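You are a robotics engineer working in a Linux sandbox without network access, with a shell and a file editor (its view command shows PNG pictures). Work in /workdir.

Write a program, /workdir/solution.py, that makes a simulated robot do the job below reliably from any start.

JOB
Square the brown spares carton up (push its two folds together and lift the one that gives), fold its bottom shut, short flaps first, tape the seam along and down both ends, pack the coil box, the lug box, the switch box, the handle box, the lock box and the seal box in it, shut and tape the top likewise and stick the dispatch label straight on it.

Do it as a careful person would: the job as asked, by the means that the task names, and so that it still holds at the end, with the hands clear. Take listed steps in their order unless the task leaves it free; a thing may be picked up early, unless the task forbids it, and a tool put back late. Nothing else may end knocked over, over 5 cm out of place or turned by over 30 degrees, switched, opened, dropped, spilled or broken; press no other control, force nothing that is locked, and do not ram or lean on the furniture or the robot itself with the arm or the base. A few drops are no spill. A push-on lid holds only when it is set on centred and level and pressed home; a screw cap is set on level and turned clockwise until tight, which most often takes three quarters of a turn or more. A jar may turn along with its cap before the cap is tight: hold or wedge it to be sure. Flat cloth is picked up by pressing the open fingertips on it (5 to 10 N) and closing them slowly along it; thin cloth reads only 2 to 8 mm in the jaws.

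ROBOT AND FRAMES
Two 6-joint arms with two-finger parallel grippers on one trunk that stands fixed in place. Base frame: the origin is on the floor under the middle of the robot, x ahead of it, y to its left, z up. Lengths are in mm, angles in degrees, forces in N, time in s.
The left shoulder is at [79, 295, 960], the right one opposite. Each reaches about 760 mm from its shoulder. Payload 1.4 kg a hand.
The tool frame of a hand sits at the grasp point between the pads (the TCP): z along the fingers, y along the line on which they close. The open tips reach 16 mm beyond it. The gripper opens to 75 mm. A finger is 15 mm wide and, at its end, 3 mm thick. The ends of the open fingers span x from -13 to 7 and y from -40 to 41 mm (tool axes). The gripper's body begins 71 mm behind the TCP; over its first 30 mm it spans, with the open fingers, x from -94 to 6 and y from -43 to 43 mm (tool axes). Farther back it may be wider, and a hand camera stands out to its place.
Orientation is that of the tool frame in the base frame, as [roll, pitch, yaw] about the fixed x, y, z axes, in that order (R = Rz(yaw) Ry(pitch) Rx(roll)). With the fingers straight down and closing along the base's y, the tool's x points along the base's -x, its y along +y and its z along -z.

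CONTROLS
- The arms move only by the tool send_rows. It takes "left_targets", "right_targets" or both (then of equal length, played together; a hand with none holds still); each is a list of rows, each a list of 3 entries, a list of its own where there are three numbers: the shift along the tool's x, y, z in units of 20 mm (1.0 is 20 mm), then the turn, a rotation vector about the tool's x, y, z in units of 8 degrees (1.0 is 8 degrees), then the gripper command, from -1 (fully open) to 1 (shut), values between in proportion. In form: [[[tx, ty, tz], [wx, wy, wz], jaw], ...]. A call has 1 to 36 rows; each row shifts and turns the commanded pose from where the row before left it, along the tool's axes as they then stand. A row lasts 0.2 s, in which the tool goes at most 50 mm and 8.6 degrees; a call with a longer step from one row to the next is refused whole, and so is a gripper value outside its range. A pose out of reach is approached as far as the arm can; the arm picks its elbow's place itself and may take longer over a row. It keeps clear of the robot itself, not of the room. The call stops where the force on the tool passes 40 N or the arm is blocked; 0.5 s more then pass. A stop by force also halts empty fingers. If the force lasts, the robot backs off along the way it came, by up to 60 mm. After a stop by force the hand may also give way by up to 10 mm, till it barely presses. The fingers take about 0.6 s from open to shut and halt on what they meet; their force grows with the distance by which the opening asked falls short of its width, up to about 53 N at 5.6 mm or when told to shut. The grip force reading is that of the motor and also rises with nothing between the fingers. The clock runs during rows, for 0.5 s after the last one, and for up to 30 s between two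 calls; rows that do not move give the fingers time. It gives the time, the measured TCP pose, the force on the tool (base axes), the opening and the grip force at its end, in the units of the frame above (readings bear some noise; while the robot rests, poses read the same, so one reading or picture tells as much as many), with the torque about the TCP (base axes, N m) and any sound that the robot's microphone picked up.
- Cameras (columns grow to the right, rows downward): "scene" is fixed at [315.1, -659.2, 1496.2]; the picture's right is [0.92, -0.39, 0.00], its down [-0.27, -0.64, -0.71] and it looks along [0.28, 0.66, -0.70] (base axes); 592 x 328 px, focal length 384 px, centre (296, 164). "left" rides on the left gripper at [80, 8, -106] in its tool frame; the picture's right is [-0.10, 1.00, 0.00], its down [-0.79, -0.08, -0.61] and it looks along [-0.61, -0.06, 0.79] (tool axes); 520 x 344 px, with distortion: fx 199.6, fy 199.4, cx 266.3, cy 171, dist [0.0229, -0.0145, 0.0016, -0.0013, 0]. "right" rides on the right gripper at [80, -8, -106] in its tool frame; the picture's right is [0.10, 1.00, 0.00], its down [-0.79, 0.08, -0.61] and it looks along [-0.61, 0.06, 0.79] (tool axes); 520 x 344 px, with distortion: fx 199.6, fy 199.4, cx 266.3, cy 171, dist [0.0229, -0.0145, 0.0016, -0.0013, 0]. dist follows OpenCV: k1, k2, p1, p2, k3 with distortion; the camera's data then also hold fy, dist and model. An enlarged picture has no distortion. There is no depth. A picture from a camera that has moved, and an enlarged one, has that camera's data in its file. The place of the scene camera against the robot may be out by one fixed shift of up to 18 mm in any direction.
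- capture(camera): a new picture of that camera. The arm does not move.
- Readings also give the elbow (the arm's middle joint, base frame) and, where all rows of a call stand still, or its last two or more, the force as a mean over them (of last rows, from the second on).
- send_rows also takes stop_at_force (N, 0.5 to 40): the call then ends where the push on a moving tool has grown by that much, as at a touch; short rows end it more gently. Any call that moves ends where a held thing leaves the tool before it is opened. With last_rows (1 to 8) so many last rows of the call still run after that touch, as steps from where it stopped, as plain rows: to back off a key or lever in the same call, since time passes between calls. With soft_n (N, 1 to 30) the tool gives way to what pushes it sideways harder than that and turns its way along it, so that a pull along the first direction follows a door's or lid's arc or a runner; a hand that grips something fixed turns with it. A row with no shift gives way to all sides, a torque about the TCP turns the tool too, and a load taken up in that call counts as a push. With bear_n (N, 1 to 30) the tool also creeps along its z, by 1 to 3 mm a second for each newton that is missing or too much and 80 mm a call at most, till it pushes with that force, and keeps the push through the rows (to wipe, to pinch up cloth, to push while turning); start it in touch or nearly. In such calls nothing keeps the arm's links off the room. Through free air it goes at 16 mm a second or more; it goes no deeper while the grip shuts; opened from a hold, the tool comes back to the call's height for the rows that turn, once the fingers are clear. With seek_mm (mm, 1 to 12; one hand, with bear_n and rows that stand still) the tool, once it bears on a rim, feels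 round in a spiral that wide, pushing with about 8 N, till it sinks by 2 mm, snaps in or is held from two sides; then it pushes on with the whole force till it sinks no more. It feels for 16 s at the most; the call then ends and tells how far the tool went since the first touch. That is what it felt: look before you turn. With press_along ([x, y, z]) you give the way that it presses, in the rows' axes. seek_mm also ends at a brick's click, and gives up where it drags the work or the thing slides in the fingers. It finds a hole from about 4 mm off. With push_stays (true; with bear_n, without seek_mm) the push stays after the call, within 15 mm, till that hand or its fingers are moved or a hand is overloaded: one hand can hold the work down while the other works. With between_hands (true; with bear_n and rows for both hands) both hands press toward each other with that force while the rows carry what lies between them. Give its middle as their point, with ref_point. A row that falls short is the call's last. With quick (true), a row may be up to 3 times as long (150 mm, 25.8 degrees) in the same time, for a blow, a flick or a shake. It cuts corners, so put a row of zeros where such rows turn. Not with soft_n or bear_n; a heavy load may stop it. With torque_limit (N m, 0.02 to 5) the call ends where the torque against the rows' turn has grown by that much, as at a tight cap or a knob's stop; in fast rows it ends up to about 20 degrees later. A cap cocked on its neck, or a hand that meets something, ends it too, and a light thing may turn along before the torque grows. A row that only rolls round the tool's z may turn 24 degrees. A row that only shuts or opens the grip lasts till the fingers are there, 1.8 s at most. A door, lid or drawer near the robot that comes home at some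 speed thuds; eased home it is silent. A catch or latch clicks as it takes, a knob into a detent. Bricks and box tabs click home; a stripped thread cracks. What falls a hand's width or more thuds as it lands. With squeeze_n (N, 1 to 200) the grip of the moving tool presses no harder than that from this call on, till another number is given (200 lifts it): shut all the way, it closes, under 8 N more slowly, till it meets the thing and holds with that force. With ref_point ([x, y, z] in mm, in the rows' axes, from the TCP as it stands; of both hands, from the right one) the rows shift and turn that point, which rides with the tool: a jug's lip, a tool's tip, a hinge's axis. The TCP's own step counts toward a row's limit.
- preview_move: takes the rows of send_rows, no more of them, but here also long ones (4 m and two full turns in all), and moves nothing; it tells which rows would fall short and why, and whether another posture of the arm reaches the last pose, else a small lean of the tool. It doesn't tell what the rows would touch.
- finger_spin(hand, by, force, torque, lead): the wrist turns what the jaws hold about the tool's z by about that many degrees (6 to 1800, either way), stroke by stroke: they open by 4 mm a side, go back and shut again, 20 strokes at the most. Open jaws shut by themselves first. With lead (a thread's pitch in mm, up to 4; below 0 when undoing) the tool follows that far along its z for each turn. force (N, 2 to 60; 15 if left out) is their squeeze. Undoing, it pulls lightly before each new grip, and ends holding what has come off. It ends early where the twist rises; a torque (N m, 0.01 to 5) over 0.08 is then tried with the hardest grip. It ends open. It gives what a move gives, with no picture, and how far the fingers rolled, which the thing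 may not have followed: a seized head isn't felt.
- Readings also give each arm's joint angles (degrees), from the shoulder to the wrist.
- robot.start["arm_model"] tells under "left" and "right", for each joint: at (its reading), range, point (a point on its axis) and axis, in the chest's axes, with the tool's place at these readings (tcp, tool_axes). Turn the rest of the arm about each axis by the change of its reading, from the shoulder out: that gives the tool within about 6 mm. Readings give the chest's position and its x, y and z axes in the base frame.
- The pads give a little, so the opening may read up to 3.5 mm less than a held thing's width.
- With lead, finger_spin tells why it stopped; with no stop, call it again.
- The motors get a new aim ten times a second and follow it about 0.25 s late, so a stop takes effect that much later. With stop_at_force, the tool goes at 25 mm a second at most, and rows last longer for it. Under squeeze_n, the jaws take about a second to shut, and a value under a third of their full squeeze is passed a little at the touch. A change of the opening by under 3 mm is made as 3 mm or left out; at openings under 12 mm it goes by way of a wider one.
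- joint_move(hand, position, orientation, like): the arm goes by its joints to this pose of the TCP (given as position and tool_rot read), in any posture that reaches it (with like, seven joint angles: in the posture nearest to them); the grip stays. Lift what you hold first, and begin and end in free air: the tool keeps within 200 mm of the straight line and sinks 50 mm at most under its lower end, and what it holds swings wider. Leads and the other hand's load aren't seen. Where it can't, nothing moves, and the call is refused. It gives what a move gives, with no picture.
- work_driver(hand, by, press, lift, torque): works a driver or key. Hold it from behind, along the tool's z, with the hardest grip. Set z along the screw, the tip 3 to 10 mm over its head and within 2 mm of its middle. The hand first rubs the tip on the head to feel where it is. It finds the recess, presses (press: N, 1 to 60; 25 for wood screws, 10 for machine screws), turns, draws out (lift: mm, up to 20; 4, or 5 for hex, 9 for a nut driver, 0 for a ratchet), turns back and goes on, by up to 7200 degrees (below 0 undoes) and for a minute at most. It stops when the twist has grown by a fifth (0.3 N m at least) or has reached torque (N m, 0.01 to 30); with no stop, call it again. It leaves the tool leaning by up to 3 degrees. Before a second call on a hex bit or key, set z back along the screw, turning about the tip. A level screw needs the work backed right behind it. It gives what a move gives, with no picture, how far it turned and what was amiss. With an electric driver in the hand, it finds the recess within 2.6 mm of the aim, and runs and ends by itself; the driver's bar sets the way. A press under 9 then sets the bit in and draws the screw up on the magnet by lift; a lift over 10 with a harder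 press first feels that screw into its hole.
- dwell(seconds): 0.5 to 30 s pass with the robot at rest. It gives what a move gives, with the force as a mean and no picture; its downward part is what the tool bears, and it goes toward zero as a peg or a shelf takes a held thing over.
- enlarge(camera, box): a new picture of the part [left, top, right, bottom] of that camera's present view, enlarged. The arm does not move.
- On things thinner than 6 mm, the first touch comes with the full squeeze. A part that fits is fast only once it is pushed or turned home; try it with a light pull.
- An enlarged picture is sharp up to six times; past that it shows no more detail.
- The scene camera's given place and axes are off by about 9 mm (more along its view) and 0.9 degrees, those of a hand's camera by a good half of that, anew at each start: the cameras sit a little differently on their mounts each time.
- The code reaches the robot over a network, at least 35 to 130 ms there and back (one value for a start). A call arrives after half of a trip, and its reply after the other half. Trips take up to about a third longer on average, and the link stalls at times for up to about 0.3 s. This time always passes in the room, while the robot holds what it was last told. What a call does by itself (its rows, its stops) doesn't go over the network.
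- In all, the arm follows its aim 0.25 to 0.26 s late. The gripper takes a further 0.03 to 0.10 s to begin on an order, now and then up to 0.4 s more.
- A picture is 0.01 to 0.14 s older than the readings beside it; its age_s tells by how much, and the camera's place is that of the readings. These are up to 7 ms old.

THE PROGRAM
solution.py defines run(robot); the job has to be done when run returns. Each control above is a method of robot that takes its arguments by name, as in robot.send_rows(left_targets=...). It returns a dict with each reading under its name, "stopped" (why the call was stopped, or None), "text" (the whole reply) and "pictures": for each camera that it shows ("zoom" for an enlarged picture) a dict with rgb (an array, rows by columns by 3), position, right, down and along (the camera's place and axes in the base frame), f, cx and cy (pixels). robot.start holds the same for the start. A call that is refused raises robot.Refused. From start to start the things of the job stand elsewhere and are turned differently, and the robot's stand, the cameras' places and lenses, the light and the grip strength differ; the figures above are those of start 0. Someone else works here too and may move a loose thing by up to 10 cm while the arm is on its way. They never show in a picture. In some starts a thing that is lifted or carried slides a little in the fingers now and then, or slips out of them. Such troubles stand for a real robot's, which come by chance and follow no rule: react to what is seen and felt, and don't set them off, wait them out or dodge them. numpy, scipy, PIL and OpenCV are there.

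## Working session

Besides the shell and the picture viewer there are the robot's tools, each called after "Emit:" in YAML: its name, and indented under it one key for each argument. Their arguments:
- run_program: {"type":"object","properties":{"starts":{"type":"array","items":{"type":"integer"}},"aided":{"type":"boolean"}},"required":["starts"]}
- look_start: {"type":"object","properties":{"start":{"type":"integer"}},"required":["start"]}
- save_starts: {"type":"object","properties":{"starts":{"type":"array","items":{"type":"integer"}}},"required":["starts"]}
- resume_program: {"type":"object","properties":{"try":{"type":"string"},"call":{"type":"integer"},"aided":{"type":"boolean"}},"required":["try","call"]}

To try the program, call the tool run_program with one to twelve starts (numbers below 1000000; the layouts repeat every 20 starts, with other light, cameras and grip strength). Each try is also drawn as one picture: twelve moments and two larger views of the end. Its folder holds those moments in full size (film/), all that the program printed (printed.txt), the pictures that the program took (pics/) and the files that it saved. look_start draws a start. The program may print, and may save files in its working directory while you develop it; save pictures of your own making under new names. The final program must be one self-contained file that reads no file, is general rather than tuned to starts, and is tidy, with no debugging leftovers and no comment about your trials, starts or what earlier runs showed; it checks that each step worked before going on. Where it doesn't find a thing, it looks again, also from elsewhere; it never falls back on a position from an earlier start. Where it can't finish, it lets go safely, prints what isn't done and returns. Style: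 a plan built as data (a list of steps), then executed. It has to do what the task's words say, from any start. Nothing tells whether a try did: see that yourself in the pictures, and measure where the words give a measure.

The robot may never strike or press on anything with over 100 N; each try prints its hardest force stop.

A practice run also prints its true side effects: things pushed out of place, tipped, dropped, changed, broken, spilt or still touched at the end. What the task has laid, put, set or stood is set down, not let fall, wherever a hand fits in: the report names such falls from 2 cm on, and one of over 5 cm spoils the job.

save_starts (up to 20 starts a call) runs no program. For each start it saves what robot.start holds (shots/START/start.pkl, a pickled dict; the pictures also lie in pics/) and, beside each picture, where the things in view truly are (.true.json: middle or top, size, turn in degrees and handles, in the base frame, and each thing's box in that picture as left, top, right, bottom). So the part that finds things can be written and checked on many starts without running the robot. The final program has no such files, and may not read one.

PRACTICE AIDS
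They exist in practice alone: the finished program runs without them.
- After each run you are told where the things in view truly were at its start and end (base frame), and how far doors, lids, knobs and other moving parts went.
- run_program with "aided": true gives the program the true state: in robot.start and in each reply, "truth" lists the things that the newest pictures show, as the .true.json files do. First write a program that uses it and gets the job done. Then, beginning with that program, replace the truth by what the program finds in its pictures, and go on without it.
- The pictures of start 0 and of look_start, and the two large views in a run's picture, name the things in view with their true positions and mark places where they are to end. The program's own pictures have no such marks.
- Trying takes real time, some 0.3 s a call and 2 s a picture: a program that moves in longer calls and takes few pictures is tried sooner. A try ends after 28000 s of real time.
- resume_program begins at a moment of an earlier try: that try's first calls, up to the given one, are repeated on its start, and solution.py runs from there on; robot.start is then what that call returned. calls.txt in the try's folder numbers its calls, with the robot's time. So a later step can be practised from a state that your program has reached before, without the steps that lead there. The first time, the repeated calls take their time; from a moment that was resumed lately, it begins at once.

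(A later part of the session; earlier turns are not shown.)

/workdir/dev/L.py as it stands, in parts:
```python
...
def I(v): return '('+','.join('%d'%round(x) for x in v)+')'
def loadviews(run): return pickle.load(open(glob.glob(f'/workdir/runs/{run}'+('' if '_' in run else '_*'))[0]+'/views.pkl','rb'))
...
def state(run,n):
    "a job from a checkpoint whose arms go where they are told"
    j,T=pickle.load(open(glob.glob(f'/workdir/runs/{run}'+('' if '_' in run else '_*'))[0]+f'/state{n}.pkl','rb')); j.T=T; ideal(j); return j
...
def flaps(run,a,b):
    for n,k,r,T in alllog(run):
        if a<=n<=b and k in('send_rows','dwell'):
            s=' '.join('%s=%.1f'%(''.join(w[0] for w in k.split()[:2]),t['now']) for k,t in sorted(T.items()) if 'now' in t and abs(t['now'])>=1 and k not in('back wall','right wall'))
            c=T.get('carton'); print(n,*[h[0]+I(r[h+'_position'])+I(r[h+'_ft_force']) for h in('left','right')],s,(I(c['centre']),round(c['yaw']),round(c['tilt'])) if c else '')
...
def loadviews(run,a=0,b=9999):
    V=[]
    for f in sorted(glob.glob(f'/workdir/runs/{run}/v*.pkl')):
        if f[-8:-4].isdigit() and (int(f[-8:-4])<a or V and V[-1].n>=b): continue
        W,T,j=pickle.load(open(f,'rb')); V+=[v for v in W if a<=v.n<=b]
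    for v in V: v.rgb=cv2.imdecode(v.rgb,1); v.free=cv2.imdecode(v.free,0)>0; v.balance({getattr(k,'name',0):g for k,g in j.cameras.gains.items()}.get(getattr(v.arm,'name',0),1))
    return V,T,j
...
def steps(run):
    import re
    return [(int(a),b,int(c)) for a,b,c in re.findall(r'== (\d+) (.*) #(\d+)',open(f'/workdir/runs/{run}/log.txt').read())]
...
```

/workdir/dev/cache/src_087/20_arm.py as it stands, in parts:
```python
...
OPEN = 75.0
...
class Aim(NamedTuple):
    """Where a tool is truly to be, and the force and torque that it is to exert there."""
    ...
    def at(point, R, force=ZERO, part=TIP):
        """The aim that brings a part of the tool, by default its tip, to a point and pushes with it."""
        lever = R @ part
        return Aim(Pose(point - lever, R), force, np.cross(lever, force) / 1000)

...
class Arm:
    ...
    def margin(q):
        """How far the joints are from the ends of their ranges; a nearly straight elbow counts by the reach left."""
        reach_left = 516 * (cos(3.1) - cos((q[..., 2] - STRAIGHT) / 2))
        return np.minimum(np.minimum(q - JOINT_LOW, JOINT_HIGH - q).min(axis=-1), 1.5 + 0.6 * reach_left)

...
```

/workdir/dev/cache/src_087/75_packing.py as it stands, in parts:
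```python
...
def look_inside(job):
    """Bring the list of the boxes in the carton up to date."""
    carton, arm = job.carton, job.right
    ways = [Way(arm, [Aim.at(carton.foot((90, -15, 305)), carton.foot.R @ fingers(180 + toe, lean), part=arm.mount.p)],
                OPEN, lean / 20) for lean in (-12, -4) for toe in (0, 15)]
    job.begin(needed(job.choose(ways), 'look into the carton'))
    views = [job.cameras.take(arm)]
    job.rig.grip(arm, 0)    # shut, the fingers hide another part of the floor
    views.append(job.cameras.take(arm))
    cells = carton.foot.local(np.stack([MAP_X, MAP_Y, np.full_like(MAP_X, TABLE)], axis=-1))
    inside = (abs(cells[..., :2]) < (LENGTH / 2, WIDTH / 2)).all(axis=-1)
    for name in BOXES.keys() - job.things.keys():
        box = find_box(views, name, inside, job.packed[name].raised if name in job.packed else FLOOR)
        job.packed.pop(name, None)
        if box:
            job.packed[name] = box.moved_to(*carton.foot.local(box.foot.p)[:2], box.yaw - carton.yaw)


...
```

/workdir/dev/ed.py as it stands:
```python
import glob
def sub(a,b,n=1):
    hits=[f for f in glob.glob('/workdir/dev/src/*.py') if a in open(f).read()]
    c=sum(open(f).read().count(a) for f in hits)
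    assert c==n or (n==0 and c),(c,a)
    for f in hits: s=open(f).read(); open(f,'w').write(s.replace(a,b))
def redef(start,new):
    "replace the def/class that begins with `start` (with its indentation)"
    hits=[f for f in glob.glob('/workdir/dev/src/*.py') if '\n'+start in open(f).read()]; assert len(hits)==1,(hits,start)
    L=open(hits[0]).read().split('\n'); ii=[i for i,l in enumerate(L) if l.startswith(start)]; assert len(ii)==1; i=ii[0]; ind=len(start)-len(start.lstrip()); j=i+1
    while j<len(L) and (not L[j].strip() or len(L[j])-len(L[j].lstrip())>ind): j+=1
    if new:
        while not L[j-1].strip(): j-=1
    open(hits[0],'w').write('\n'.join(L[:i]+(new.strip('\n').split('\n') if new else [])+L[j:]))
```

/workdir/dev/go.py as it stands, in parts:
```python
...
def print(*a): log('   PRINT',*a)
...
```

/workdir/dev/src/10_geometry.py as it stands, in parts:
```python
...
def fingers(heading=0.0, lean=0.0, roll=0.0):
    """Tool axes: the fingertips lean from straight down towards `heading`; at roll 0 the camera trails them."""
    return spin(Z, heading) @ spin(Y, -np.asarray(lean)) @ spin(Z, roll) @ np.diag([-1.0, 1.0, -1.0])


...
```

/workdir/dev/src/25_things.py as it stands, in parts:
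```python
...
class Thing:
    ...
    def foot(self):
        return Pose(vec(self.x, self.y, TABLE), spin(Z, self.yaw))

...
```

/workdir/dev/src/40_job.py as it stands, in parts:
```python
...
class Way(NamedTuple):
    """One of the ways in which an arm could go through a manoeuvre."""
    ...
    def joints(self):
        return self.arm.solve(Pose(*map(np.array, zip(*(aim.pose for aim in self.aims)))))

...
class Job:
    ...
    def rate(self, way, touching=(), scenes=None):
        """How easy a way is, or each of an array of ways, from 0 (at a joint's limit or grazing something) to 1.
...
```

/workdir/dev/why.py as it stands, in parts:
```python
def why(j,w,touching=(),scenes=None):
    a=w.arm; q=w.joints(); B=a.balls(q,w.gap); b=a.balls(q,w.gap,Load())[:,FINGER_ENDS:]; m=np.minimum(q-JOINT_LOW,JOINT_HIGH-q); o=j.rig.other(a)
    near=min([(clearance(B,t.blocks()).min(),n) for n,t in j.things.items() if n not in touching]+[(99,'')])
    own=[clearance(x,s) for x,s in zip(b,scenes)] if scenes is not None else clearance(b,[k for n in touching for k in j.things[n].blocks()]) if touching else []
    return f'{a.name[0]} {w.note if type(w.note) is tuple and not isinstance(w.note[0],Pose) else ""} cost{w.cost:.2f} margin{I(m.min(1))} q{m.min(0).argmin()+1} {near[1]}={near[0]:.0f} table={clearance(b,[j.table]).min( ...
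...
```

```bash
cd /workdir/dev; cat L.py | head -150; cat src/40_job.py
```

```text
import glob,pickle,json,sys,os,time
exec(compile(''.join(open(f).read() for f in sorted(glob.glob('/workdir/dev/src/*.py'))),'src','exec'))
np.set_printoptions(precision=1,suppress=True,linewidth=170)
def I(v): return '('+','.join('%d'%round(x) for x in v)+')'
def loadviews(run): return pickle.load(open(glob.glob(f'/workdir/runs/{run}'+('' if '_' in run else '_*'))[0]+'/views.pkl','rb'))
def mont(ims,cols,sc=1,out='/workdir/pics/m.png'):
    ims=[cv2.resize(i,None,fx=sc,fy=sc,interpolation=cv2.INTER_AREA if sc<1 else cv2.INTER_CUBIC) for i in ims]; ims=[i if i.ndim==3 else np.dstack([i]*3) for i in ims]
    H=max(i.shape[0] for i in ims);W=max(i.shape[1] for i in ims); M=np.zeros(((len(ims)+cols-1)//cols*H,cols*W,3),np.uint8)
    for k,i in enumerate(ims): M[k//cols*H:k//cols*H+i.shape[0],k%cols*W:k%cols*W+i.shape[1]]=i
    cv2.imwrite(out,M[:,:,::-1])
EDG=[(a,b) for a in range(8) for b in range(a) if bin(a^b).count('1')==1]
def draw(v,blocks,k=1,col=(255,0,0),im=None):
    im=cv2.resize(v.rgb,None,fx=k,fy=k,interpolation=cv2.INTER_CUBIC) if im is None else im
    for b in blocks:
        if (v.pose.local(b.corners())[:,2]<10).any(): continue
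        P=(((v.project(b.corners())+.5)*k-.5)*16).round().astype(int)
        for i,j in EDG: cv2.line(im,tuple(map(int,P[i])),tuple(map(int,P[j])),col,1,cv2.LINE_AA,4)
    return im
def tblock(t): return Block(Pose(vec(*t['centre']),spin(Z,t['yaw'])),vec(*t['size'])/2)
log=print
exec(open('/workdir/dev/why.py').read()); WHY=1
def state(run,n):
    "a job from a checkpoint whose arms go where they are told"
    j,T=pickle.load(open(glob.glob(f'/workdir/runs/{run}'+('' if '_' in run else '_*'))[0]+f'/state{n}.pkl','rb')); j.T=T; ideal(j); return j
def ideal(j):
    def send(commands,**k):
        for a,p in commands.items(): a.command=a.reading=p[-1]
    j.rig.send=send; j.rig.wait=lambda s:0
    globals().update(see_carton=lambda job,*a,**k:(job.rest(),job.carton)[1], locate_box=lambda job,n:job.things[n])
def calls(run,a,b):
    for n,k,r,T in pickle.load(open(glob.glob(f'/workdir/runs/{run}'+('' if '_' in run else '_*'))[0]+'/log.pkl','rb')):
        if a<=n<=b and k in('send_rows','dwell'): print(n,r['t'],*[h[0]+I(r[h+'_position'])+I(r[h+'_ft_force']) for h in('left','right')],T.get('carton',{}).get('centre'),r.get('heard',''))
def ideal_gun(j):
    def grasp(job,way): job.begin(way); job.rig.move({job.right:way.aims[1:2]}); job.rig.grip(job.right,0); del job.things['gun']; job.right.load=gun_load(way.note[0].inverse()); job.rig.move({job.right:way.aims[:1]})
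    globals().update(locate_gun=lambda job:job.things['gun'],pick_gun=grasp); j.rig.opening=lambda a:25
def dry(j,a,b=None):
    ideal_gun(j); globals().update(see_held_gun=lambda job:0)
    for k,s in list(enumerate(PLAN))[a:b]:
        if WHY: print(k,s.name)
        j.rest(); carry_out(j,s)
def ideal_boxes(j):
    op={}
    def grip(a,gap,squeeze=200):
        a.gap=gap; w=gap
        if squeeze==BOX_SQUEEZE:
            b=min((j.things[n] for n in BOXES if n in j.things),key=lambda b:norm(b.middle.p-a.aim.pose.p)); w=b.size[int(abs(a.aim.pose.R[:,1]@b.foot.R[:,1])>.7)]
        elif gap==0: w=25
        op[a]=w; return w
    j.rig.grip=grip; j.rig.opening=lambda a:op.get(a,25)
    j.cameras.take=lambda *a,**k:None; globals().update(box_evidence=lambda *a:type('E',(),{'support':lambda s,b:1})(),log=lambda *a:print(*a) if WHY else 0)
def dry(j,a,b=None):
    ideal_gun(j); ideal_boxes(j); globals().update(see_held_gun=lambda job:0)
    for k,s in list(enumerate(PLAN))[a:b]:
        j.k=k
        if WHY: print(k,s.name)
        j.rest(); carry_out(j,s)
def perfect():
    Rig.track=lambda s,paths,speed,*a,**k:(s.move(paths,speed),np.zeros((len(paths),3)))[1]; Rig.settle=lambda s,*a:0
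    Arm.q=property(lambda a:a.solve(a.aim.pose))
import __main__ as _L; sys.modules['L']=_L
def flaps(run,a,b):
    for n,k,r,T in alllog(run):
        if a<=n<=b and k in('send_rows','dwell'):
            s=' '.join('%s=%.1f'%(''.join(w[0] for w in k.split()[:2]),t['now']) for k,t in sorted(T.items()) if 'now' in t and abs(t['now'])>=1 and k not in('back wall','right wall'))
            c=T.get('carton'); print(n,*[h[0]+I(r[h+'_position'])+I(r[h+'_ft_force']) for h in('left','right')],s,(I(c['centre']),round(c['yaw']),round(c['tilt'])) if c else '')
def replies(run): return {n:(r,T) for n,k,r,T in alllog(run)}
def plan_view(j,extra=(),pts=(),k=.8):
    im=np.full((int(650*k),int(1100*k),3),255,np.uint8); P=lambda p:np.int32(np.stack([(400-p[...,1])*k,(850-p[...,0])*k],-1))
    cv2.line(im,tuple(map(int,P(vec(j.edge,400)))),tuple(map(int,P(vec(j.edge,-700)))),(0,0,0))
    for t,c in [(t,(0,0,0)) for t in j.things.values()]+list(extra):
        for b in t.blocks(): cv2.polylines(im,[cv2.convexHull(P(b.corners()))],True,c,1)
    for p in pts: cv2.circle(im,tuple(map(int,P(p))),3,(255,0,255),-1)
    return im

def loadviews(run,a=0,b=9999):
    V=[]
    for f in sorted(glob.glob(f'/workdir/runs/{run}/v*.pkl')):
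        if f[-8:-4].isdigit() and (int(f[-8:-4])<a or V and V[-1].n>=b): continue
        W,T,j=pickle.load(open(f,'rb')); V+=[v for v in W if a<=v.n<=b]
    for v in V: v.rgb=cv2.imdecode(v.rgb,1); v.free=cv2.imdecode(v.free,0)>0; v.balance({getattr(k,'name',0):g for k,g in j.cameras.gains.items()}.get(getattr(v.arm,'name',0),1))
    return V,T,j
def roller(run):
    "true roller axis in the true carton's frame, by call"
    C=None; out={}
    for n,k,r,T in alllog(run):
        if 'carton' in T: C=T['carton']
        if k=='send_rows' and 'blue tape gun' in T and C and T['blue tape gun'].get('handles'):
            g=T['blue tape gun']; yaw=-35+wrap(C['yaw']+35,180); R=spin(Z,yaw); c=vec(*C['centre']); c=c+76.75*R[:,1]*(1 if c[2]>830 else -1)
            F=Pose(c,R); m=F.local(vec(*g['centre'])); d=unit(F.local(vec(*g['handles'][0]))-m); a=atan(-17.5,-93.4)-atan(-50.5,141.5); u=unit(np.cross(Y,d))
            out[n]=(m+150.2*(cos(a)*d+sin(a)*u),r['right_ft_force'])
    return out
def steps(run):
    import re
    return [(int(a),b,int(c)) for a,b,c in re.findall(r'== (\d+) (.*) #(\d+)',open(f'/workdir/runs/{run}/log.txt').read())]
def alllog(run): return [e for f in sorted(glob.glob(f'/workdir/runs/{run}/l*.pkl')) for e in pickle.load(open(f,'rb'))]
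def gunlog(run,a,b):
    for n,k,r,T in alllog(run):
        if a<=n<=b and k=='send_rows':
            g=T.get('blue tape gun'); P=Pose(vec(*r['right_position']),Rotation.from_euler('xyz',r['right_tool_rot'],degrees=True).as_matrix())
            print(n,r['t'],I(r['right_position']),I(r['right_ft_force']),r['right_finger_gap'],r['right_finger_force'],(I(g['centre']),I(P.local(vec(*g['centre']))),g['yaw'],g['tilt']) if g else '',r.get('heard') or '')
def boxlog(run,name,a,b,h='left'):
    for n,k,r,T in alllog(run):
        if a<=n<=b and k=='send_rows':
            g=T.get(name+' box'); P=Pose(vec(*r[h+'_position']),Rotation.from_euler('xyz',r[h+'_tool_rot'],degrees=True).as_matrix())
            print(n,r['t'],I(r[h+'_position']),I(r[h+'_ft_force']),r[h+'_finger_gap'],r[h+'_finger_force'],(I(g['centre']),I(P.local(vec(*g['centre']))),g['yaw'],g['tilt']) if g else '',r.get('heard') or '')
Job.last_turn=0
Job.strokes=0
# --------------------------------------------------------------------------------------------------- workplace

# Joint angles of the right arm; the left one mirrors them.
SURVEY = np.array([(-25, 10, 90, 80, 0, 0), (-35, 42, 55, 78, 10, 70), (-15, 22, 95, 45, 45, 95),
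                   (0, -15, 125, 20, 15, 40), (10, 45, 45, 82, -5, 5), (25, 40, 60, 65, -35, -80),
                   (15, 10, 120, 0, -35, -100), (20, -20, 100, 70, 0, 0)])
ASIDE = vec(-25, -25, 100, 70, 0, 0)
BODY = [Block.between((-300, -420, 0), (170, 420, 890)), Block.between((-300, -70, 0), (15, 70, 2000))]    # trunk and mast
REST = {'left': vec(-20, -20, 100, 70, 0, 0), 'right': vec(6, -35, 102, 84, 0, -22)}


def rests(arm):
    return arm.is_at(Aim(arm.tool(REST[arm.name])))


def gun_rest(job):
    """Where the right hand waits with the tape gun, which hangs well over the table there."""
    point = vec(max(382, job.edge + 115), -525, 1033)
    return Pose(point, spin(Z, bearing(job.right, point)) @ spin(Y, 105))


def mirrored(arm, q):
    return q * vec(-arm.side, 1, 1, 1, -arm.side, -arm.side)


class Way(NamedTuple):
    """One of the ways in which an arm could go through a manoeuvre."""
    arm: Arm
    aims: list
    gap: float = 0.0
    cost: float = 0.0
    note: object = None

    def joints(self):
        return self.arm.solve(Pose(*map(np.array, zip(*(aim.pose for aim in self.aims)))))

    def is_allowed(self):
        """Whether the poses to be commanded, which lie beyond the aims that push, also keep off the robot's body."""
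        commands = (self.arm.command_for(aim) for aim in self.aims if aim.force.any())
        return all(clearance(self.arm.balls(self.arm.solve(pose), self.gap, Load()), BODY) > -5 for pose in commands)


class Job:
    """The robot and all that it knows about its workplace."""

    def __init__(self, robot):
        self.rig = Rig(robot)
        self.left, self.right = self.arms = self.rig.arms
        self.cameras = Cameras(self.rig)
        self.edge, self.left_end, self.right_end = 200.0, 2000.0, -2000.0
        self.things = {}     # what stands on the table, by name
        self.packed = {}     # the boxes in the carton, by their places in its frame
        self.stations = {}   # where the carton is worked on
        self.gun_place = self.held_gun = self.held_label = None
        self.rubbed = False
        self.strokes = 0     # how often the present stretch of tape has been rolled on
        self.last_turn = 0   # which way the flat carton was turned last
        self.wall_bend = 140 # how far the walls are bent in order to come back square
        self.attempt = 0     # how often the present step has failed

    @property
    def carton(self):
        return self.things['carton']

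    @property
    def carton_weight(self):
        return 1 + 1.1 * len(self.packed)

    def update_carton(self, **changes):
        self.things['carton'] = replace(self.carton, **changes)

    @property
    def table(self):
        return Block.between((self.edge - 10, -2000, 0), (2000, 2000, TABLE if self.things else TABLE + 90))

    def obstacles(self, *but):
        wall = Block.between((0, self.right_end - 200, 0), (2000, self.right_end, 2000))
        return [wall, *BODY] + [block for name, thing in self.things.items() if name not in but for block in thing.blocks()]

    def swing(self, arm, goal):
        """Go through free air to a pose or to joint angles; a resting arm makes way."""
        goal, other = arm.solve(goal) if isinstance(goal, Pose) else goal, self.rig.other(arm)
        blocks = self.obstacles() + [self.table]
        if rests(other) and separation(arm.balls(goal), other.balls(other.q)) < 90:
            self.rig.swing(other, mirrored(other, ASIDE), blocks)
        self.rig.swing(arm, goal, blocks)

    def rest(self, *arms):
        """Take the arms out of the way, to where their cameras overlook the table."""
        for arm in arms or self.arms:
            self.swing(arm, gun_rest(self) if arm.load.weight else REST[arm.name])

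    def look(self, thing, margin=60, cameras=None):
        """Close-ups of a thing and its surroundings from the scene's camera (None) and the hands'."""
        points, margin = np.concatenate(thing.solids()), vec(margin, margin, 0)
        around = Block.between(points.min(axis=0) - margin, points.max(axis=0) + margin)
        views = [self.cameras.close_up(camera, around) for camera in cameras or (None, *self.arms)]
        if not any(views):
            raise Trouble('no camera faces the work')
        return [view for view in views if view]

    def look_at_load(self, arm, thing):
        """Close-ups of what a hand carries, which is otherwise masked along with the arm."""
        load, arm.load = arm.load, arm.load._replace(balls=())
        try:
            return self.look(thing, 25, (None, self.right))
        finally:
            arm.load = load

    def peer_at(self, point, normal, seed):
        """Take a hand's camera, by a short way, to where it has a clear view of a spot on a surface."""
        choices, chance = [], np.random.default_rng(seed)
        for arm, other in [*itertools.permutations(self.arms)] * 30:
            q = chance.uniform(JOINT_LOW + 10, JOINT_HIGH - 10, (10000, 6))
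            camera = arm.tool(q) @ arm.mount
            sight = point - camera.p
            local = (sight[:, None] @ camera.R)[:, 0]
            facing = (abs(local[:, :2]) + 65 < local[:, 2:] * (1.25, 0.85)).all(axis=1) & (unit(sight) @ normal < -0.5)
            facing &= abs(norm(sight) - 290) < 130
            balls, others = arm.balls(q[facing]), other.balls(other.q)
            line = np.linspace(camera.p[facing] + 45 * unit(sight[facing]), point, 20, axis=1)
            beam = np.insert(line, 3, np.linspace(8, 45, 20), axis=-1)
            room = np.min([separation(beam, balls), separation(beam, others), separation(balls, others) - 90,
                           arm.elbow_room(balls) - 30, clearance(balls, self.obstacles() + [self.table]) - 30], axis=0)
            choices += [(norm(each - arm.q), arm, each) for each in q[facing][room > 0]]
        _, arm, q = needed(min(choices, key=lambda choice: choice[0], default=None), 'get a clear view')
        self.swing(arm, q)
        return arm

    def rate(self, way, touching=(), scenes=None):
        """How easy a way is, or each of an array of ways, from 0 (at a joint's limit or grazing something) to 1.

        The fingers may touch the table and the things named in `touching`, but the rest of the arm may not.
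        Where these things move, `scenes` gives their blocks for each aim.
        """
        q = way.joints()
        ease = np.minimum((way.arm.margin(q).min(axis=0) - 3) / 10, 1)
        if np.all(ease < 0):
            return ease
        balls = way.arm.balls(q, way.gap)
        body = way.arm.balls(q, way.gap, Load())[..., FINGER_ENDS:, :]
        room = [*clearance(balls, self.obstacles(*touching)) - 3, *clearance(body, [self.table])]
        if scenes is not None:
            room += [clearance(part, blocks) for part, blocks in zip(body, scenes)]
        else:
            room += [clearance(body, self.things[name].blocks()).min(axis=0) for name in touching]
        return np.minimum(ease, np.min(room, axis=0) / 15)

    def merit(self, ways, touching=()):
        """The ease less the cost of the best of some ways."""
        rated = ((self.rate(way, touching), way.cost) for way in ways)
        return max((ease - cost for ease, cost in rated if ease > 0), default=-99)

    def choose(self, ways, touching=(), scenes=None):
        """The best of some ways, while the other arm stays where it is."""
        best, best_score = None, -np.inf
        for way in sorted(ways, key=lambda way: way.cost):
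            if 1 - way.cost <= best_score:
                break
            ease, other = self.rate(way, touching, scenes), self.rig.other(way.arm)
            if ease > 0 and not rests(other):
                ease = min(ease, apart(way.arm.balls(way.joints(), way.gap), other.balls(other.q)))
            if ease > 0 and ease - way.cost > best_score and way.is_allowed():
                best, best_score = way, ease - way.cost
        return best

    def choose_pair(self, ways, touching=(), scenes=None):
        """The best ways for the left and the right arm to go through together."""
        rated = sorted(((self.rate(way, touching, scenes), way) for way in ways), key=lambda pair: pair[1].cost - pair[0])
        sides = [list(itertools.islice(((ease, way, arm.balls(way.joints(), way.gap)) for ease, way in rated
                                        if way.arm is arm and ease > 0 and way.is_allowed()), 30)) for arm in self.arms]
        best, best_score = None, -np.inf
        for (ease_a, a, balls_a), (ease_b, b, balls_b) in itertools.product(*sides):
            eases = ease_a, ease_b, apart(balls_a, balls_b)
            score = min(eases) + sum(eases) / 3 - a.cost - b.cost
            if min(eases) > 0 and score > best_score:
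                best, best_score = (a, b), score
        return best

    def begin(self, *ways):
        """Go through free air to the ways' first aims."""
        for way in ways:
            if not way.arm.load.balls:
                way.arm.gap = way.gap
            self.swing(way.arm, way.aims[0].pose)
        self.rig.settle(*(way.arm for way in ways))

    def follow(self, ways, first, last=None, speed=12):
        """Go through a part of the ways' aims, given as for a slice."""
        self.rig.move({way.arm: way.aims[first:last] for way in ways}, speed)


def apart(balls, others):
    """How well two arms keep out of each other's way, up to 1."""
    return min((separation(balls, others).min() - 15) / 30, 1)


def needed(found, what):
    if found is None:
        raise Trouble(f'there is no way to {what}')
    return found


def bearing(arm, point):
    """The heading from an arm's base to a point."""
    return atan(point[1] - arm.base[1], point[0] - arm.base[0])


def lookouts(job):
    """The postures of the survey, varied a little after a failure."""
    scatter = np.random.default_rng(job.attempt).normal(0, min(2 * job.attempt, 5), SURVEY.shape)
    return np.clip(SURVEY + scatter, JOINT_LOW + 5, JOINT_HIGH - 5)


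def survey(job):
    """Look around, calibrate arms and cameras, and find everything."""
    views, job.things = [], {}
    for arm in job.arms:
        arm.gap = 0
        for q in lookouts(job):
            job.swing(arm, mirrored(arm, q))
            views.append(job.cameras.take(arm))
    views.append(job.cameras.take())
    size = np.tile(views[-1].shape[::-1], 2)
    views += [job.cameras.take(box=vec(x, y, x + 0.45, y + 0.45) * size) for x in (0.15, 0.5) for y in (0.1, 0.5)]
    calibration = Calibration(job.cameras, views)
    calibration.refine((0.12, 0.08, 0.05, 0.03, 0.02, 0.012, 0.008, 0.006, 0.005, 0.005))
    job.cameras.find_casts(views)
    if calibration.refine((0.02, 0.012, 0.008, 0.005, 0.005, 0.005), find_flat_carton(views)) > 0.002:
        raise Trouble('the pictures do not agree with each other')
    job.edge, job.left_end, job.right_end = find_table(views)
    feeder, label = find_feeder(views, job.edge)
    job.things = {'carton': find_flat_carton(views), 'card': find_card(views, job.edge), 'gun': find_gun(views),
                  'feeder': feeder, 'label': label}
    job.gun_place = job.things['gun']
    note_boxes(job, views)
    lay_out(job)


def lay_out(job):
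    job.stations = {station: choose_station(job, station) for station in STATIONS}


def all_found(job):
    return all(name in job.things for name in BOXES)
```

```bash
cd /workdir/dev; ls /workdir/runs/097_start90 | grep state | tr '\n' ' '; cat > y1.py <<'E'
exec(open('L.py').read())
import re
j=state('097_start90',673)
print('carton',I(j.carton.foot.p),j.carton.yaw,j.carton, j.T.get('carton'))
print('stations',{k:(I(v.foot.p),v.yaw) if hasattr(v,'foot') else v for k,v in j.stations.items()})
carton, arm = j.carton, j.right
for lean in (-12,-4):
  for toe in (0,15):
    w=Way(arm, [Aim.at(carton.foot((90, -15, 305)), carton.foot.R @ fingers(180 + toe, lean), part=arm.mount.p)],OPEN, lean / 20)
    print(lean,toe,j.rate(w), arm.margin(w.joints()), w.joints())
flaps('097_start90',611,673)
E
python3 y1.py; cat why.py
```

```text
state109.pkl state139.pkl state143.pkl state157.pkl state177.pkl state214.pkl state233.pkl state253.pkl state277.pkl state317.pkl state343.pkl state374.pkl state38.pkl state516.pkl state539.pkl state554.pkl state573.pkl state592.pkl state611.pkl def why(j,w,touching=(),scenes=None):
    a=w.arm; q=w.joints(); B=a.balls(q,w.gap); b=a.balls(q,w.gap,Load())[:,FINGER_ENDS:]; m=np.minimum(q-JOINT_LOW,JOINT_HIGH-q); o=j.rig.other(a)
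    near=min([(clearance(B,t.blocks()).min(),n) for n,t in j.things.items() if n not in touching]+[(99,'')])
    own=[clearance(x,s) for x,s in zip(b,scenes)] if scenes is not None else clearance(b,[k for n in touching for k in j.things[n].blocks()]) if touching else []
    return f'{a.name[0]} {w.note if type(w.note) is tuple and not isinstance(w.note[0],Pose) else ""} cost{w.cost:.2f} margin{I(m.min(1))} q{m.min(0).argmin()+1} {near[1]}={near[0]:.0f} table={clearance(b,[j.table]).min():.0f} own{I(own)} sep={separation(B,o.balls(o.q)).min():.0f}'
def _why(f):
    def g(j,ways,touching=(),scenes=None,**k):
        ways=list(ways); r=f(j,ways,touching,scenes,**k)
        if r is None and touching and ways:
            for a in j.arms:
                ws=[w for w in ways if w.arm is a]
                if ws: log('   NO WAY',why(j,max(ws,key=lambda w:j.rate(w,touching,scenes)),touching,scenes))
        elif r is not None and WHY:
            for w in ([r] if isinstance(r,Way) else r): log('   way',why(j,w,touching,scenes))
        return r
    return g
WHY=0
Job.choose=_why(Job.choose); Job.choose_pair=_why(Job.choose_pair)Traceback (most recent call last):
  File "/workdir/dev/y1.py", line 3, in <module>
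    j=state('097_start90',673)
  File "<string>", line 24, in state
FileNotFoundError: [Errno 2] No such file or directory: '/workdir/runs/097_start90/state673.pkl'
```

```bash
cd /workdir/dev; cat > y1.py <<'E'
exec(open('L.py').read())
import re
j=state('097_start90',611)
print('carton',I(j.carton.foot.p),j.carton.yaw,j.carton, j.T.get('carton'))
print('stations',j.stations)
def t(j):
  carton, arm = j.carton, j.right
  for lean in (-12,-4):
    for toe in (0,15):
      w=Way(arm, [Aim.at(carton.foot((90, -15, 305)), carton.foot.R @ fingers(180 + toe, lean), part=arm.mount.p)],OPEN, lean / 20)
      print(lean,toe,j.rate(w), arm.margin(w.joints()), w.joints(), why(j,w))
t(j)
V,T,j2=loadviews('097_start90',660,690)
print(j2.carton); t(j2)
flaps('097_start90',590,673)
E
python3 y1.py
```

```text
carton (397,-152,740) -89.0 Carton(x=np.float64(397.0), y=np.float64(-152.0), yaw=np.float64(-89.0), corner=np.float64(88.375), lying=False, lower=90, front=0.0, right=0.0, back=0.0, left=0.0) {'name': 'brown spares carton', 'centre': [490.0, -154.0, 792.0], 'size': [220.0, 101.0, 4.0], 'yaw': -90.0, 'tilt': 90, 'foot_top_z': [742.0, 843.0]}
stations {'opening': Carton(x=320, y=-250, yaw=-90.0, corner=2.0, lying=True, lower=0.0, front=0.0, right=0.0, back=0.0, left=0.0), 'turning': Carton(x=400, y=-155, yaw=-90.0, corner=90, lying=True, lower=0.0, front=0.0, right=0.0, back=0.0, left=0.0), 'packing': Carton(x=375, y=-75, yaw=-90.0, corner=90, lying=False, lower=90, front=0.0, right=0.0, back=0.0, left=0.0), 'taping': Carton(x=428, y=-140, yaw=-34, corner=90, lying=False, lower=90, front=90, right=90, back=90, left=90)}
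-12 0 -0.38356659049951863 [18.4] [[ 32.   22.2  94.4  69.6 -10.3 -58.5]] r  cost-0.60 margin(18) q4 carton=-3 table=203 own() sep=232
-12 15 -0.3752023522676035 [23.5] [[ 33.7  14.5 104.8  64.5 -11.4 -71.9]] r  cost-0.60 margin(24) q4 carton=-3 table=203 own() sep=237
-4 0 -0.1655125594393206 [19.3] [[ 31.3  19.7  93.6  68.7  -3.5 -59.7]] r  cost-0.20 margin(19) q4 carton=1 table=218 own() sep=236
-4 15 -0.05379276626322245 [22.2] [[ 32.9  12.5 102.9  65.8  -3.8 -73.1]] r  cost-0.20 margin(22) q4 carton=2 table=218 own() sep=241
Carton(x=np.float64(389.5), y=np.float64(-154.25), yaw=np.float64(-89.25), corner=np.float64(88.375), lying=False, lower=90, front=0.0, right=0.0, back=0.0, left=0.0)
-12 0 -0.38356659049952335 [18.9] [[ 32.3  20.7  96.6  69.1 -10.2 -57.9]] r  cost-0.60 margin(19) q4 carton=-3 table=203 own() sep=220
-12 15 -0.37520235226759263 [23.8] [[ 34.2  13.  106.6  64.2 -11.4 -71.2]] r  cost-0.60 margin(24) q4 carton=-3 table=203 own() sep=226
-4 0 -0.16551255943931859 [19.8] [[ 31.6  18.1  95.7  68.2  -3.4 -59.1]] r  cost-0.20 margin(20) q4 carton=1 table=218 own() sep=226
-4 15 -0.053792766263226356 [22.5] [[ 33.3  11.  104.7  65.5  -3.8 -72.4]] r  cost-0.20 margin(23) q4 carton=2 table=218 own() sep=230
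592 l(304,206,1088)(-1,0,1) r(230,-298,1106)(1,0,0) fb=90.3 lw=87.5 rb=90.0 ('(415,-153,895)', -88, 180)
593 l(370,-15,849)(0,0,1) r(230,-298,1106)(0,0,0) bb=90.3 fb=90.3 lb=91.0 lw=87.5 ('(415,-153,895)', -88, 180)
594 l(370,-15,849)(0,0,1) r(387,-314,833)(-1,-1,0) fb=90.3 lb=91.0 lw=87.5 rb=90.0 ('(415,-153,895)', -88, 180)
595 l(368,-14,844)(0,0,0) r(388,-312,831)(0,0,0) lb=91.0 lw=87.5 rb=90.0 ('(415,-153,895)', -88, 180)
596 l(367,-15,844)(0,0,1) r(388,-312,831)(1,-1,0) lb=91.0 lw=87.5 rb=90.0 ('(415,-153,895)', -88, 180)
597 l(367,-14,844)(0,0,-1) r(388,-312,831)(0,0,0) lb=91.0 lw=87.5 rb=90.0 ('(415,-153,895)', -88, 180)
598 l(369,-46,850)(0,10,1) r(383,-281,832)(0,-10,1) fb=90.3 lb=91.0 lw=87.5 rb=90.0 ('(415,-153,896)', -89, 180)
599 l(371,-46,870)(1,10,0) r(383,-281,849)(0,-10,-2) fb=90.3 lb=91.0 lw=87.5 rb=90.0 ('(414,-154,914)', -90, 179)
600 l(378,-47,882)(0,11,-1) r(388,-281,862)(1,-11,-2) fb=90.3 lb=90.7 lw=87.5 rb=90.0 ('(435,-153,919)', -90, 166)
601 l(384,-49,892)(-1,11,0) r(397,-283,873)(-1,-11,-1) fb=90.3 lb=90.4 lw=87.5 rb=90.0 ('(455,-154,920)', -89, 151)
602 l(390,-48,884)(-1,12,1) r(400,-281,870)(-1,-9,0) fb=90.2 lb=90.0 lw=87.5 rb=89.9 ('(470,-151,900)', -89, 135)
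603 l(396,-47,875)(-1,10,0) r(405,-280,860)(0,-11,0) fb=90.2 lb=89.9 lw=87.5 rb=89.9 ('(482,-151,874)', -89, 119)
604 l(404,-44,856)(0,10,0) r(409,-278,844)(-2,-11,0) fb=90.2 lb=89.9 lw=87.5 rb=89.9 ('(489,-150,838)', -89, 103)
605 l(403,-18,818)(2,0,0) r(412,-309,808)(-1,1,1) bb=90.2 lb=89.9 lw=87.5 rb=89.9 ('(490,-154,792)', -90, 90)
606 l(307,203,1087)(1,0,0) r(412,-309,808)(0,0,0) bb=90.2 fb=90.2 rb=89.9 ('(490,-154,792)', -90, 90)
607 l(307,203,1087)(0,0,-1) r(229,-301,1106)(0,-1,1) lw=87.5 ('(490,-154,792)', -90, 90)
611 l(307,203,1087)(1,0,1) r(229,-301,1106)(1,0,0) lw=87.5 ('(490,-154,792)', -90, 90)
618 l(448,222,851)(0,-1,0) r(229,-301,1106)(0,0,1) lb=89.9 lw=87.5 ('(490,-154,792)', -90, 90)
619 l(450,223,848)(-1,0,0) r(229,-301,1106)(1,0,0) lb=89.9 lw=87.5 ('(490,-154,792)', -90, 90)
620 l(451,223,850)(0,0,0) r(229,-301,1106)(0,0,0) lb=89.9 lw=87.5 ('(490,-154,792)', -90, 90)
624 l(453,221,812)(2,0,-1) r(229,-301,1106)(0,0,1) fb=90.2 lw=87.5 ('(490,-154,792)', -90, 90)
625 l(451,223,808)(0,-1,0) r(229,-301,1106)(0,1,0) fb=90.2 lw=87.5 ('(490,-154,792)', -90, 90)
626 l(451,223,781)(-1,0,1) r(229,-301,1106)(2,0,1) fb=90.2 lw=87.5 ('(490,-154,792)', -90, 90)
628 l(450,224,779)(-1,0,-1) r(229,-301,1106)(0,1,1) fb=90.2 lw=87.5 ('(490,-154,792)', -90, 90)
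629 l(447,224,840)(0,0,-2) r(229,-301,1106)(0,0,1) fb=90.2 lw=87.5 ('(490,-154,792)', -90, 90)
630 l(366,14,838)(0,0,-1) r(229,-301,1106)(0,0,0) fb=90.2 lw=87.5 ('(490,-154,792)', -90, 90)
631 l(367,11,837)(-1,0,-1) r(229,-301,1106)(0,0,0) fb=90.2 lw=87.5 ('(490,-154,792)', -90, 90)
632 l(370,8,839)(2,-2,-1) r(229,-301,1106)(-1,0,1) fb=90.2 lw=87.5 ('(490,-154,792)', -90, 90)
633 l(367,10,835)(-1,-1,-1) r(229,-301,1106)(-1,0,1) fb=90.2 lw=87.5 ('(490,-154,792)', -90, 90)
634 l(368,8,797)(-1,0,-1) r(229,-301,1106)(0,0,0) fb=90.2 lw=87.5 ('(490,-154,792)', -90, 90)
635 l(370,9,797)(1,0,-1) r(229,-301,1106)(0,0,1) fb=90.2 lw=87.5 ('(490,-154,792)', -90, 90)
636 l(367,9,795)(1,0,0) r(229,-301,1106)(0,0,1) fb=90.2 lw=87.5 ('(490,-154,792)', -90, 90)
637 l(368,11,794)(0,0,-2) r(229,-301,1106)(0,0,0) fb=90.2 lw=87.5 ('(490,-154,792)', -90, 90)
638 l(368,11,783)(-1,0,-1) r(229,-301,1106)(1,-1,1) fb=90.2 lw=87.5 ('(490,-154,792)', -90, 90)
639 l(367,11,783)(0,0,1) r(229,-301,1106)(-1,0,0) fb=90.2 lw=87.5 ('(490,-154,792)', -90, 90)
640 l(368,12,835)(0,0,-1) r(229,-301,1106)(0,1,1) fb=90.2 lw=87.5 ('(490,-154,792)', -90, 90)
641 l(303,205,1088)(0,0,0) r(229,-301,1106)(0,0,0) fb=90.2 lw=87.5 ('(490,-154,792)', -90, 90)
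645 l(303,206,1088)(0,-1,0) r(367,42,854)(-2,-1,0) fb=90.2 lw=87.5 rb=89.9 ('(490,-154,792)', -90, 90)
646 l(303,206,1088)(0,1,0) r(367,41,851)(-1,-1,0) fb=90.2 lw=87.5 rb=89.9 ('(490,-154,792)', -90, 90)
650 l(303,206,1088)(0,1,2) r(368,42,812)(2,1,-1) fb=90.2 lb=89.9 lw=87.5 ('(490,-154,792)', -90, 90)
651 l(303,206,1088)(-1,0,1) r(367,40,804)(0,1,1) fb=90.2 lb=89.9 lw=87.5 ('(490,-154,792)', -90, 90)
652 l(303,206,1088)(0,0,0) r(369,41,808)(-1,-1,0) fb=90.2 lb=89.9 lw=87.5 ('(490,-154,792)', -90, 90)
653 l(303,206,1088)(0,0,0) r(369,41,785)(0,1,0) fb=90.2 lb=89.9 lw=87.5 ('(490,-154,792)', -90, 90)
655 l(303,206,1088)(0,-1,1) r(369,40,782)(-1,0,0) fb=90.2 lb=89.9 lw=87.5 ('(490,-154,792)', -90, 90)
656 l(303,206,1088)(1,1,0) r(366,38,840)(-1,-1,-2) fb=90.2 lb=89.9 lw=87.5 ('(490,-154,792)', -90, 90)
657 l(303,206,1088)(1,0,-1) r(417,-68,1081)(1,1,0) fb=90.2 lb=89.9 lw=87.5 ('(490,-154,792)', -90, 90)
658 l(303,206,1088)(0,-1,1) r(392,-110,990)(-1,0,-1) fb=90.2 lb=89.9 lw=87.5 ('(490,-154,792)', -90, 90)
659 l(303,206,1088)(0,0,0) r(394,-112,988)(1,2,-1) fb=90.2 lb=89.9 lw=87.5 ('(490,-154,792)', -90, 90)
660 l(303,206,1088)(0,-1,0) r(394,-113,988)(0,0,-2) fb=90.2 lb=89.9 lw=87.5 ('(490,-154,792)', -90, 90)
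661 l(303,206,1088)(1,0,1) r(397,-112,990)(-1,-1,-2) fb=90.2 lb=89.9 lw=87.5 ('(490,-154,792)', -90, 90)
662 l(303,206,1088)(0,0,1) r(385,-148,832)(1,0,-2) fb=90.2 lb=89.9 lw=87.5 ('(490,-154,792)', -90, 90)
663 l(303,206,1088)(0,0,1) r(384,-148,832)(0,-1,-1) fb=90.2 lb=89.9 lw=87.5 ('(490,-154,792)', -90, 90)
664 l(303,206,1088)(1,0,1) r(383,-148,832)(1,0,-2) fb=90.2 lb=89.9 lw=87.5 ('(490,-154,792)', -90, 90)
665 l(303,206,1088)(0,0,0) r(380,-148,801)(1,-1,-1) fb=90.2 lb=89.9 lw=87.5 ('(489,-152,793)', -89, 90)
666 l(303,206,1088)(0,-1,0) r(379,-149,799)(1,0,-1) fb=90.2 lb=89.9 lw=87.5 ('(488,-152,794)', -89, 91)
667 l(303,206,1088)(1,0,1) r(380,-148,790)(0,0,3) fb=90.2 lb=89.9 lw=87.5 ('(489,-152,792)', -89, 90)
668 l(303,206,1088)(1,1,0) r(382,-148,790)(1,0,1) fb=90.2 lb=89.9 lw=87.5 ('(485,-152,796)', -89, 91)
669 l(303,206,1088)(1,0,1) r(394,-113,986)(0,0,0) fb=90.2 lb=89.9 lw=87.5 ('(483,-152,792)', -89, 90)
670 l(303,206,1088)(0,0,0) r(231,-298,1106)(1,1,0) fb=90.2 lb=89.9 lw=87.5 ('(483,-152,792)', -89, 90)
```

```bash
cd /workdir/dev; cat > y1.py <<'E'
exec(open('L.py').read())
import re
for s in (78,83,84,85,86,87,88,89,90,91):
  run=f'097_start{s}'
  n=[c for a,b,c in steps(run) if a==19][0]
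  j=state(run,n)
  carton, arm = j.carton, j.right
  out=[]
  for h in (305,320,335):
    for lean in (-12,-4):
      for toe in (0,15):
        w=Way(arm, [Aim.at(carton.foot((90, -15, h)), carton.foot.R @ fingers(180 + toe, lean), part=arm.mount.p)],OPEN, lean / 20)
        out.append('%.1f'%j.rate(w))
    out.append('|')
  print(s,*out)
E
python3 y1.py; N=14 ./sm 097_start83 097_start84 097_start89
```

```text
78 -0.1 -0.5 0.0 -0.2 | 0.1 -0.1 0.6 0.6 | 0.3 0.9 0.4 0.9 |
83 0.3 -0.6 0.4 -0.2 | 0.5 0.0 1.0 0.8 | 0.6 1.0 0.7 1.0 |
84 0.3 -0.4 0.4 -0.5 | 0.5 -0.1 0.9 0.5 | 0.7 0.9 0.8 1.0 |
85 0.5 -0.5 0.6 -0.1 | 0.8 0.2 1.0 0.9 | 0.6 1.0 0.7 1.0 |
86 0.4 -0.5 0.6 -0.6 | 0.6 -0.3 0.8 0.3 | 0.3 0.6 0.4 0.9 |
87 0.8 -0.3 1.0 -0.4 | 1.0 -0.0 1.0 0.4 | 0.7 0.8 0.8 1.0 |
88 0.5 -0.4 0.7 -0.6 | 0.8 -0.2 1.0 0.3 | 0.7 0.7 0.8 1.0 |
89 0.1 -0.6 0.4 -0.5 | 0.4 -0.4 0.7 0.3 | 0.9 0.6 1.0 1.0 |
90 -0.4 -0.4 -0.2 -0.1 | -0.2 -0.2 0.3 0.4 | 0.6 0.6 1.0 1.0 |
91 0.4 -0.6 0.5 0.0 | 0.7 0.3 0.9 1.0 | 0.5 1.0 0.6 0.9 |
# 097_start83
== 18 stand it on its bottom AGAIN 5 #566
== 20 pack the lug box  #648
   NO WAY r  cost0.84 margin(6,20) q3 carton=-6 table=58 own(98,34) sep=342
   EXC act Trouble('there is no way to take the lug box') #685 ['pack', 'pick_box', 'needed']
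   seen (390,-144,-89) corner 89  (0,0,0,0) | true lt=1 lw=89 rt=1 c(471,-144,792) -89 90
   NOT OK
== 20 pack the lug box AGAIN 1 #697
  !! 716 1262.2 {'stopped': 'stopped in row 3 (left hand): the held thing left the tool; the commanded pose is now the measured one'}
   EXC act Trouble('stopped in row 3 (left hand): the held thing left the tool; the commanded pose is now the measured one') #718 ['pack', 'move_box', 'pick_box', 'move', 'send']
   seen (392,-140,-88) corner 89  (0,0,0,0) | true lt=1 lw=89 rt=1 c(471,-144,792) -89 90
   NOT OK
== 20 pack the lug box AGAIN 1 #740
== 38 rub it down  #1262
FINISHED real 3003 s
# 097_start84
   seen (384,-145,-88) corner 88  (0,0,0,0) | true lt=-1 lw=87 c(470,-138,792) -89 90
   NOT OK
== 24 pack the lock box  #1057
  !! 1075 1758.0 {'stopped': 'stopped in row 4 (left hand): the held thing left the tool; the commanded pose is now the measured one'}
   EXC act Trouble('stopped in row 4 (left hand): the held thing left the tool; the commanded pose is now the measured one') #1077 ['pack', 'pick_box', 'move', 'send']
   seen (387,-64,-90) corner 88  (0,0,0,0) | true lt=-1 lw=87 c(474,-60,792) -90 90
   NOT OK
== 24 pack the lock box  #1091
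   EXC act Trouble('the box has met something on its way down') #1118 ['pack', 'put_box']
   seen (387,-65,-90) corner 88  (0,0,0,0) | true lt=-1 lw=87 c(473,-61,792) -90 90
   NOT OK
== 24 pack the lock box AGAIN 1 #1139
== 38 rub it down  #1493
FINISHED real 3339 s
# 097_start89
   EXC act Trouble('stopped in row 7 (right hand): the held thing left the tool; the commanded pose is now the measured one') #1395 ['tape', 'begin', 'swing', 'swing', 'send']
   seen (413,-171,-34) corner 92  (90,90,90,90) | true bb=90 bt=90 ft=90 lt=90 lw=87 rt=90 c(455,-105,792) -34 90
   NOT OK
== 33 tape the left end of the top AGAIN 2 #1408
  !! 1452 2456.6 {'stopped': 'stopped in row 4 (right hand): the held thing left the tool; the commanded pose is now the measured one'}
   EXC act Trouble('stopped in row 4 (right hand): the held thing left the tool; the commanded pose is now the measured one') #1454 ['tape', 'fetch_gun', 'rest', 'swing', 'swing', 'send']
   seen (412,-169,-34) corner 92  (90,90,90,90) | true bb=90 bt=90 ft=90 lt=90 lw=87 rt=90 c(455,-105,792) -34 90
   NOT OK
== 33 tape the left end of the top AGAIN 2 #1469
  !! 1531 2602.8 {'stopped': 'stopped in row 29 (right hand): the held thing left the tool; the commanded pose is now the measured one', 'heard': 'snap, thud'}
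   EXC done Trouble('stopped in row 29 (right hand): the held thing left the tool; the commanded pose is now the measured one') #1533 ['taped', 'see_carton', 'rest', 'swing', 'swing', 'send'
== 33 tape the left end of the top AGAIN 2 #1533
== 38 rub it down  #1677
FINISHED real 3985 s
```

```bash
cd /workdir/dev; cat > y_.py <<'E'
from ed import *
sub("""    ways = [Way(arm, [Aim.at(carton.foot((90, -15, 305)), carton.foot.R @ fingers(180 + toe, lean), part=arm.mount.p)],
                OPEN, lean / 20) for lean in (-12, -4) for toe in (0, 15)]
""","""    aims = {(height, lean, toe): Aim.at(carton.foot((90, -15, height)), carton.foot.R @ fingers(180 + toe, lean),
                                        part=arm.mount.p)
            for height in (305, 320, 335, 350) for lean in (-12, -4) for toe in (0, 15)}
    ways = [Way(arm, [aim], OPEN, lean / 20 + height / 30) for (height, lean, _), aim in aims.items()]
""")
E
python3 y_.py; W=170 N=60 ./sm 097_start83 | head -48
```

```text
# 097_start83
== 12 tape the left half of the bottom  #238
  !! 266 535.2 {'heard': 'thud'}
   !! DROPPED (509,-363,1182)
   hands off #270 l(290,215,1083) e(0,-2,2) F(1,0,0) g0 r(505,-359,1177) e(7,-1,33) F(0,0,0) g0 bb=90 fb=90 lb=92 lw=89 rb=91 c(384,-207,866) -35 90
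== 18 stand it on its bottom  #439
  !! 452 870.4 {'stopped': 'stopped in row 10 (right hand): the force on the tool passed its limit at 40 N (the readings are from after the stop); the commanded pose is n
   EXC act Trouble('stopped in row 10 (right hand): the force on the tool passed its limit at 40 N (the readings are from after the stop); the commanded pose is  #454 ['t
   seen (398,-144,-90) corner 89  (90,90,90,90) | true ft=1 lw=89 c(477,-148,792) -90 90
   NOT OK
== 18 stand it on its bottom AGAIN 1 #460
   seen (287,-148,-92) corner 89 lying (0,0,0,0) | true bt=1 ft=1 lt=1 rb=90 rt=1 rw=89 c(353,-147,827) -90 119
   NOT OK
== 18 stand it on its bottom AGAIN 2 #497
   seen (385,-146,-90) corner 89 lying (90,90,90,90) | true bb=90 bt=1 fb=90 lw=89 rb=89 c(388,-150,742) -90 0
   NOT OK
== 18 stand it on its bottom AGAIN 3 #531
   seen (404,-144,-91) corner 89  (90,90,90,90) | true bb=90 fb=90 lb=89 lw=89 rb=89 rt=1 c(329,-148,866) -91 90
   NOT OK
== 18 stand it on its bottom AGAIN 4 #549
   seen (402,-146,-90) corner 89 lying (0,0,0,0) | true fb=90 lt=1 lw=89 rb=89 rt=1 c(403,-149,895) -90 180
   NOT OK
== 18 stand it on its bottom AGAIN 5 #566
== 20 pack the lug box  #648
   NO WAY r  cost0.84 margin(6,20) q3 carton=-6 table=58 own(98,34) sep=342
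   EXC act Trouble('there is no way to take the lug box') #685 ['pack', 'pick_box', 'needed']
   seen (390,-144,-89) corner 89  (0,0,0,0) | true lt=1 lw=89 rt=1 c(471,-144,792) -89 90
   NOT OK
== 20 pack the lug box AGAIN 1 #697
  !! 716 1262.2 {'stopped': 'stopped in row 3 (left hand): the held thing left the tool; the commanded pose is now the measured one'}
   EXC act Trouble('stopped in row 3 (left hand): the held thing left the tool; the commanded pose is now the measured one') #718 ['pack', 'move_box', 'pick_box', 'move',
   seen (392,-140,-88) corner 89  (0,0,0,0) | true lt=1 lw=89 rt=1 c(471,-144,792) -89 90
   NOT OK
== 20 pack the lug box AGAIN 1 #740
== 38 rub it down  #1262
FINISHED real 3003 s
```

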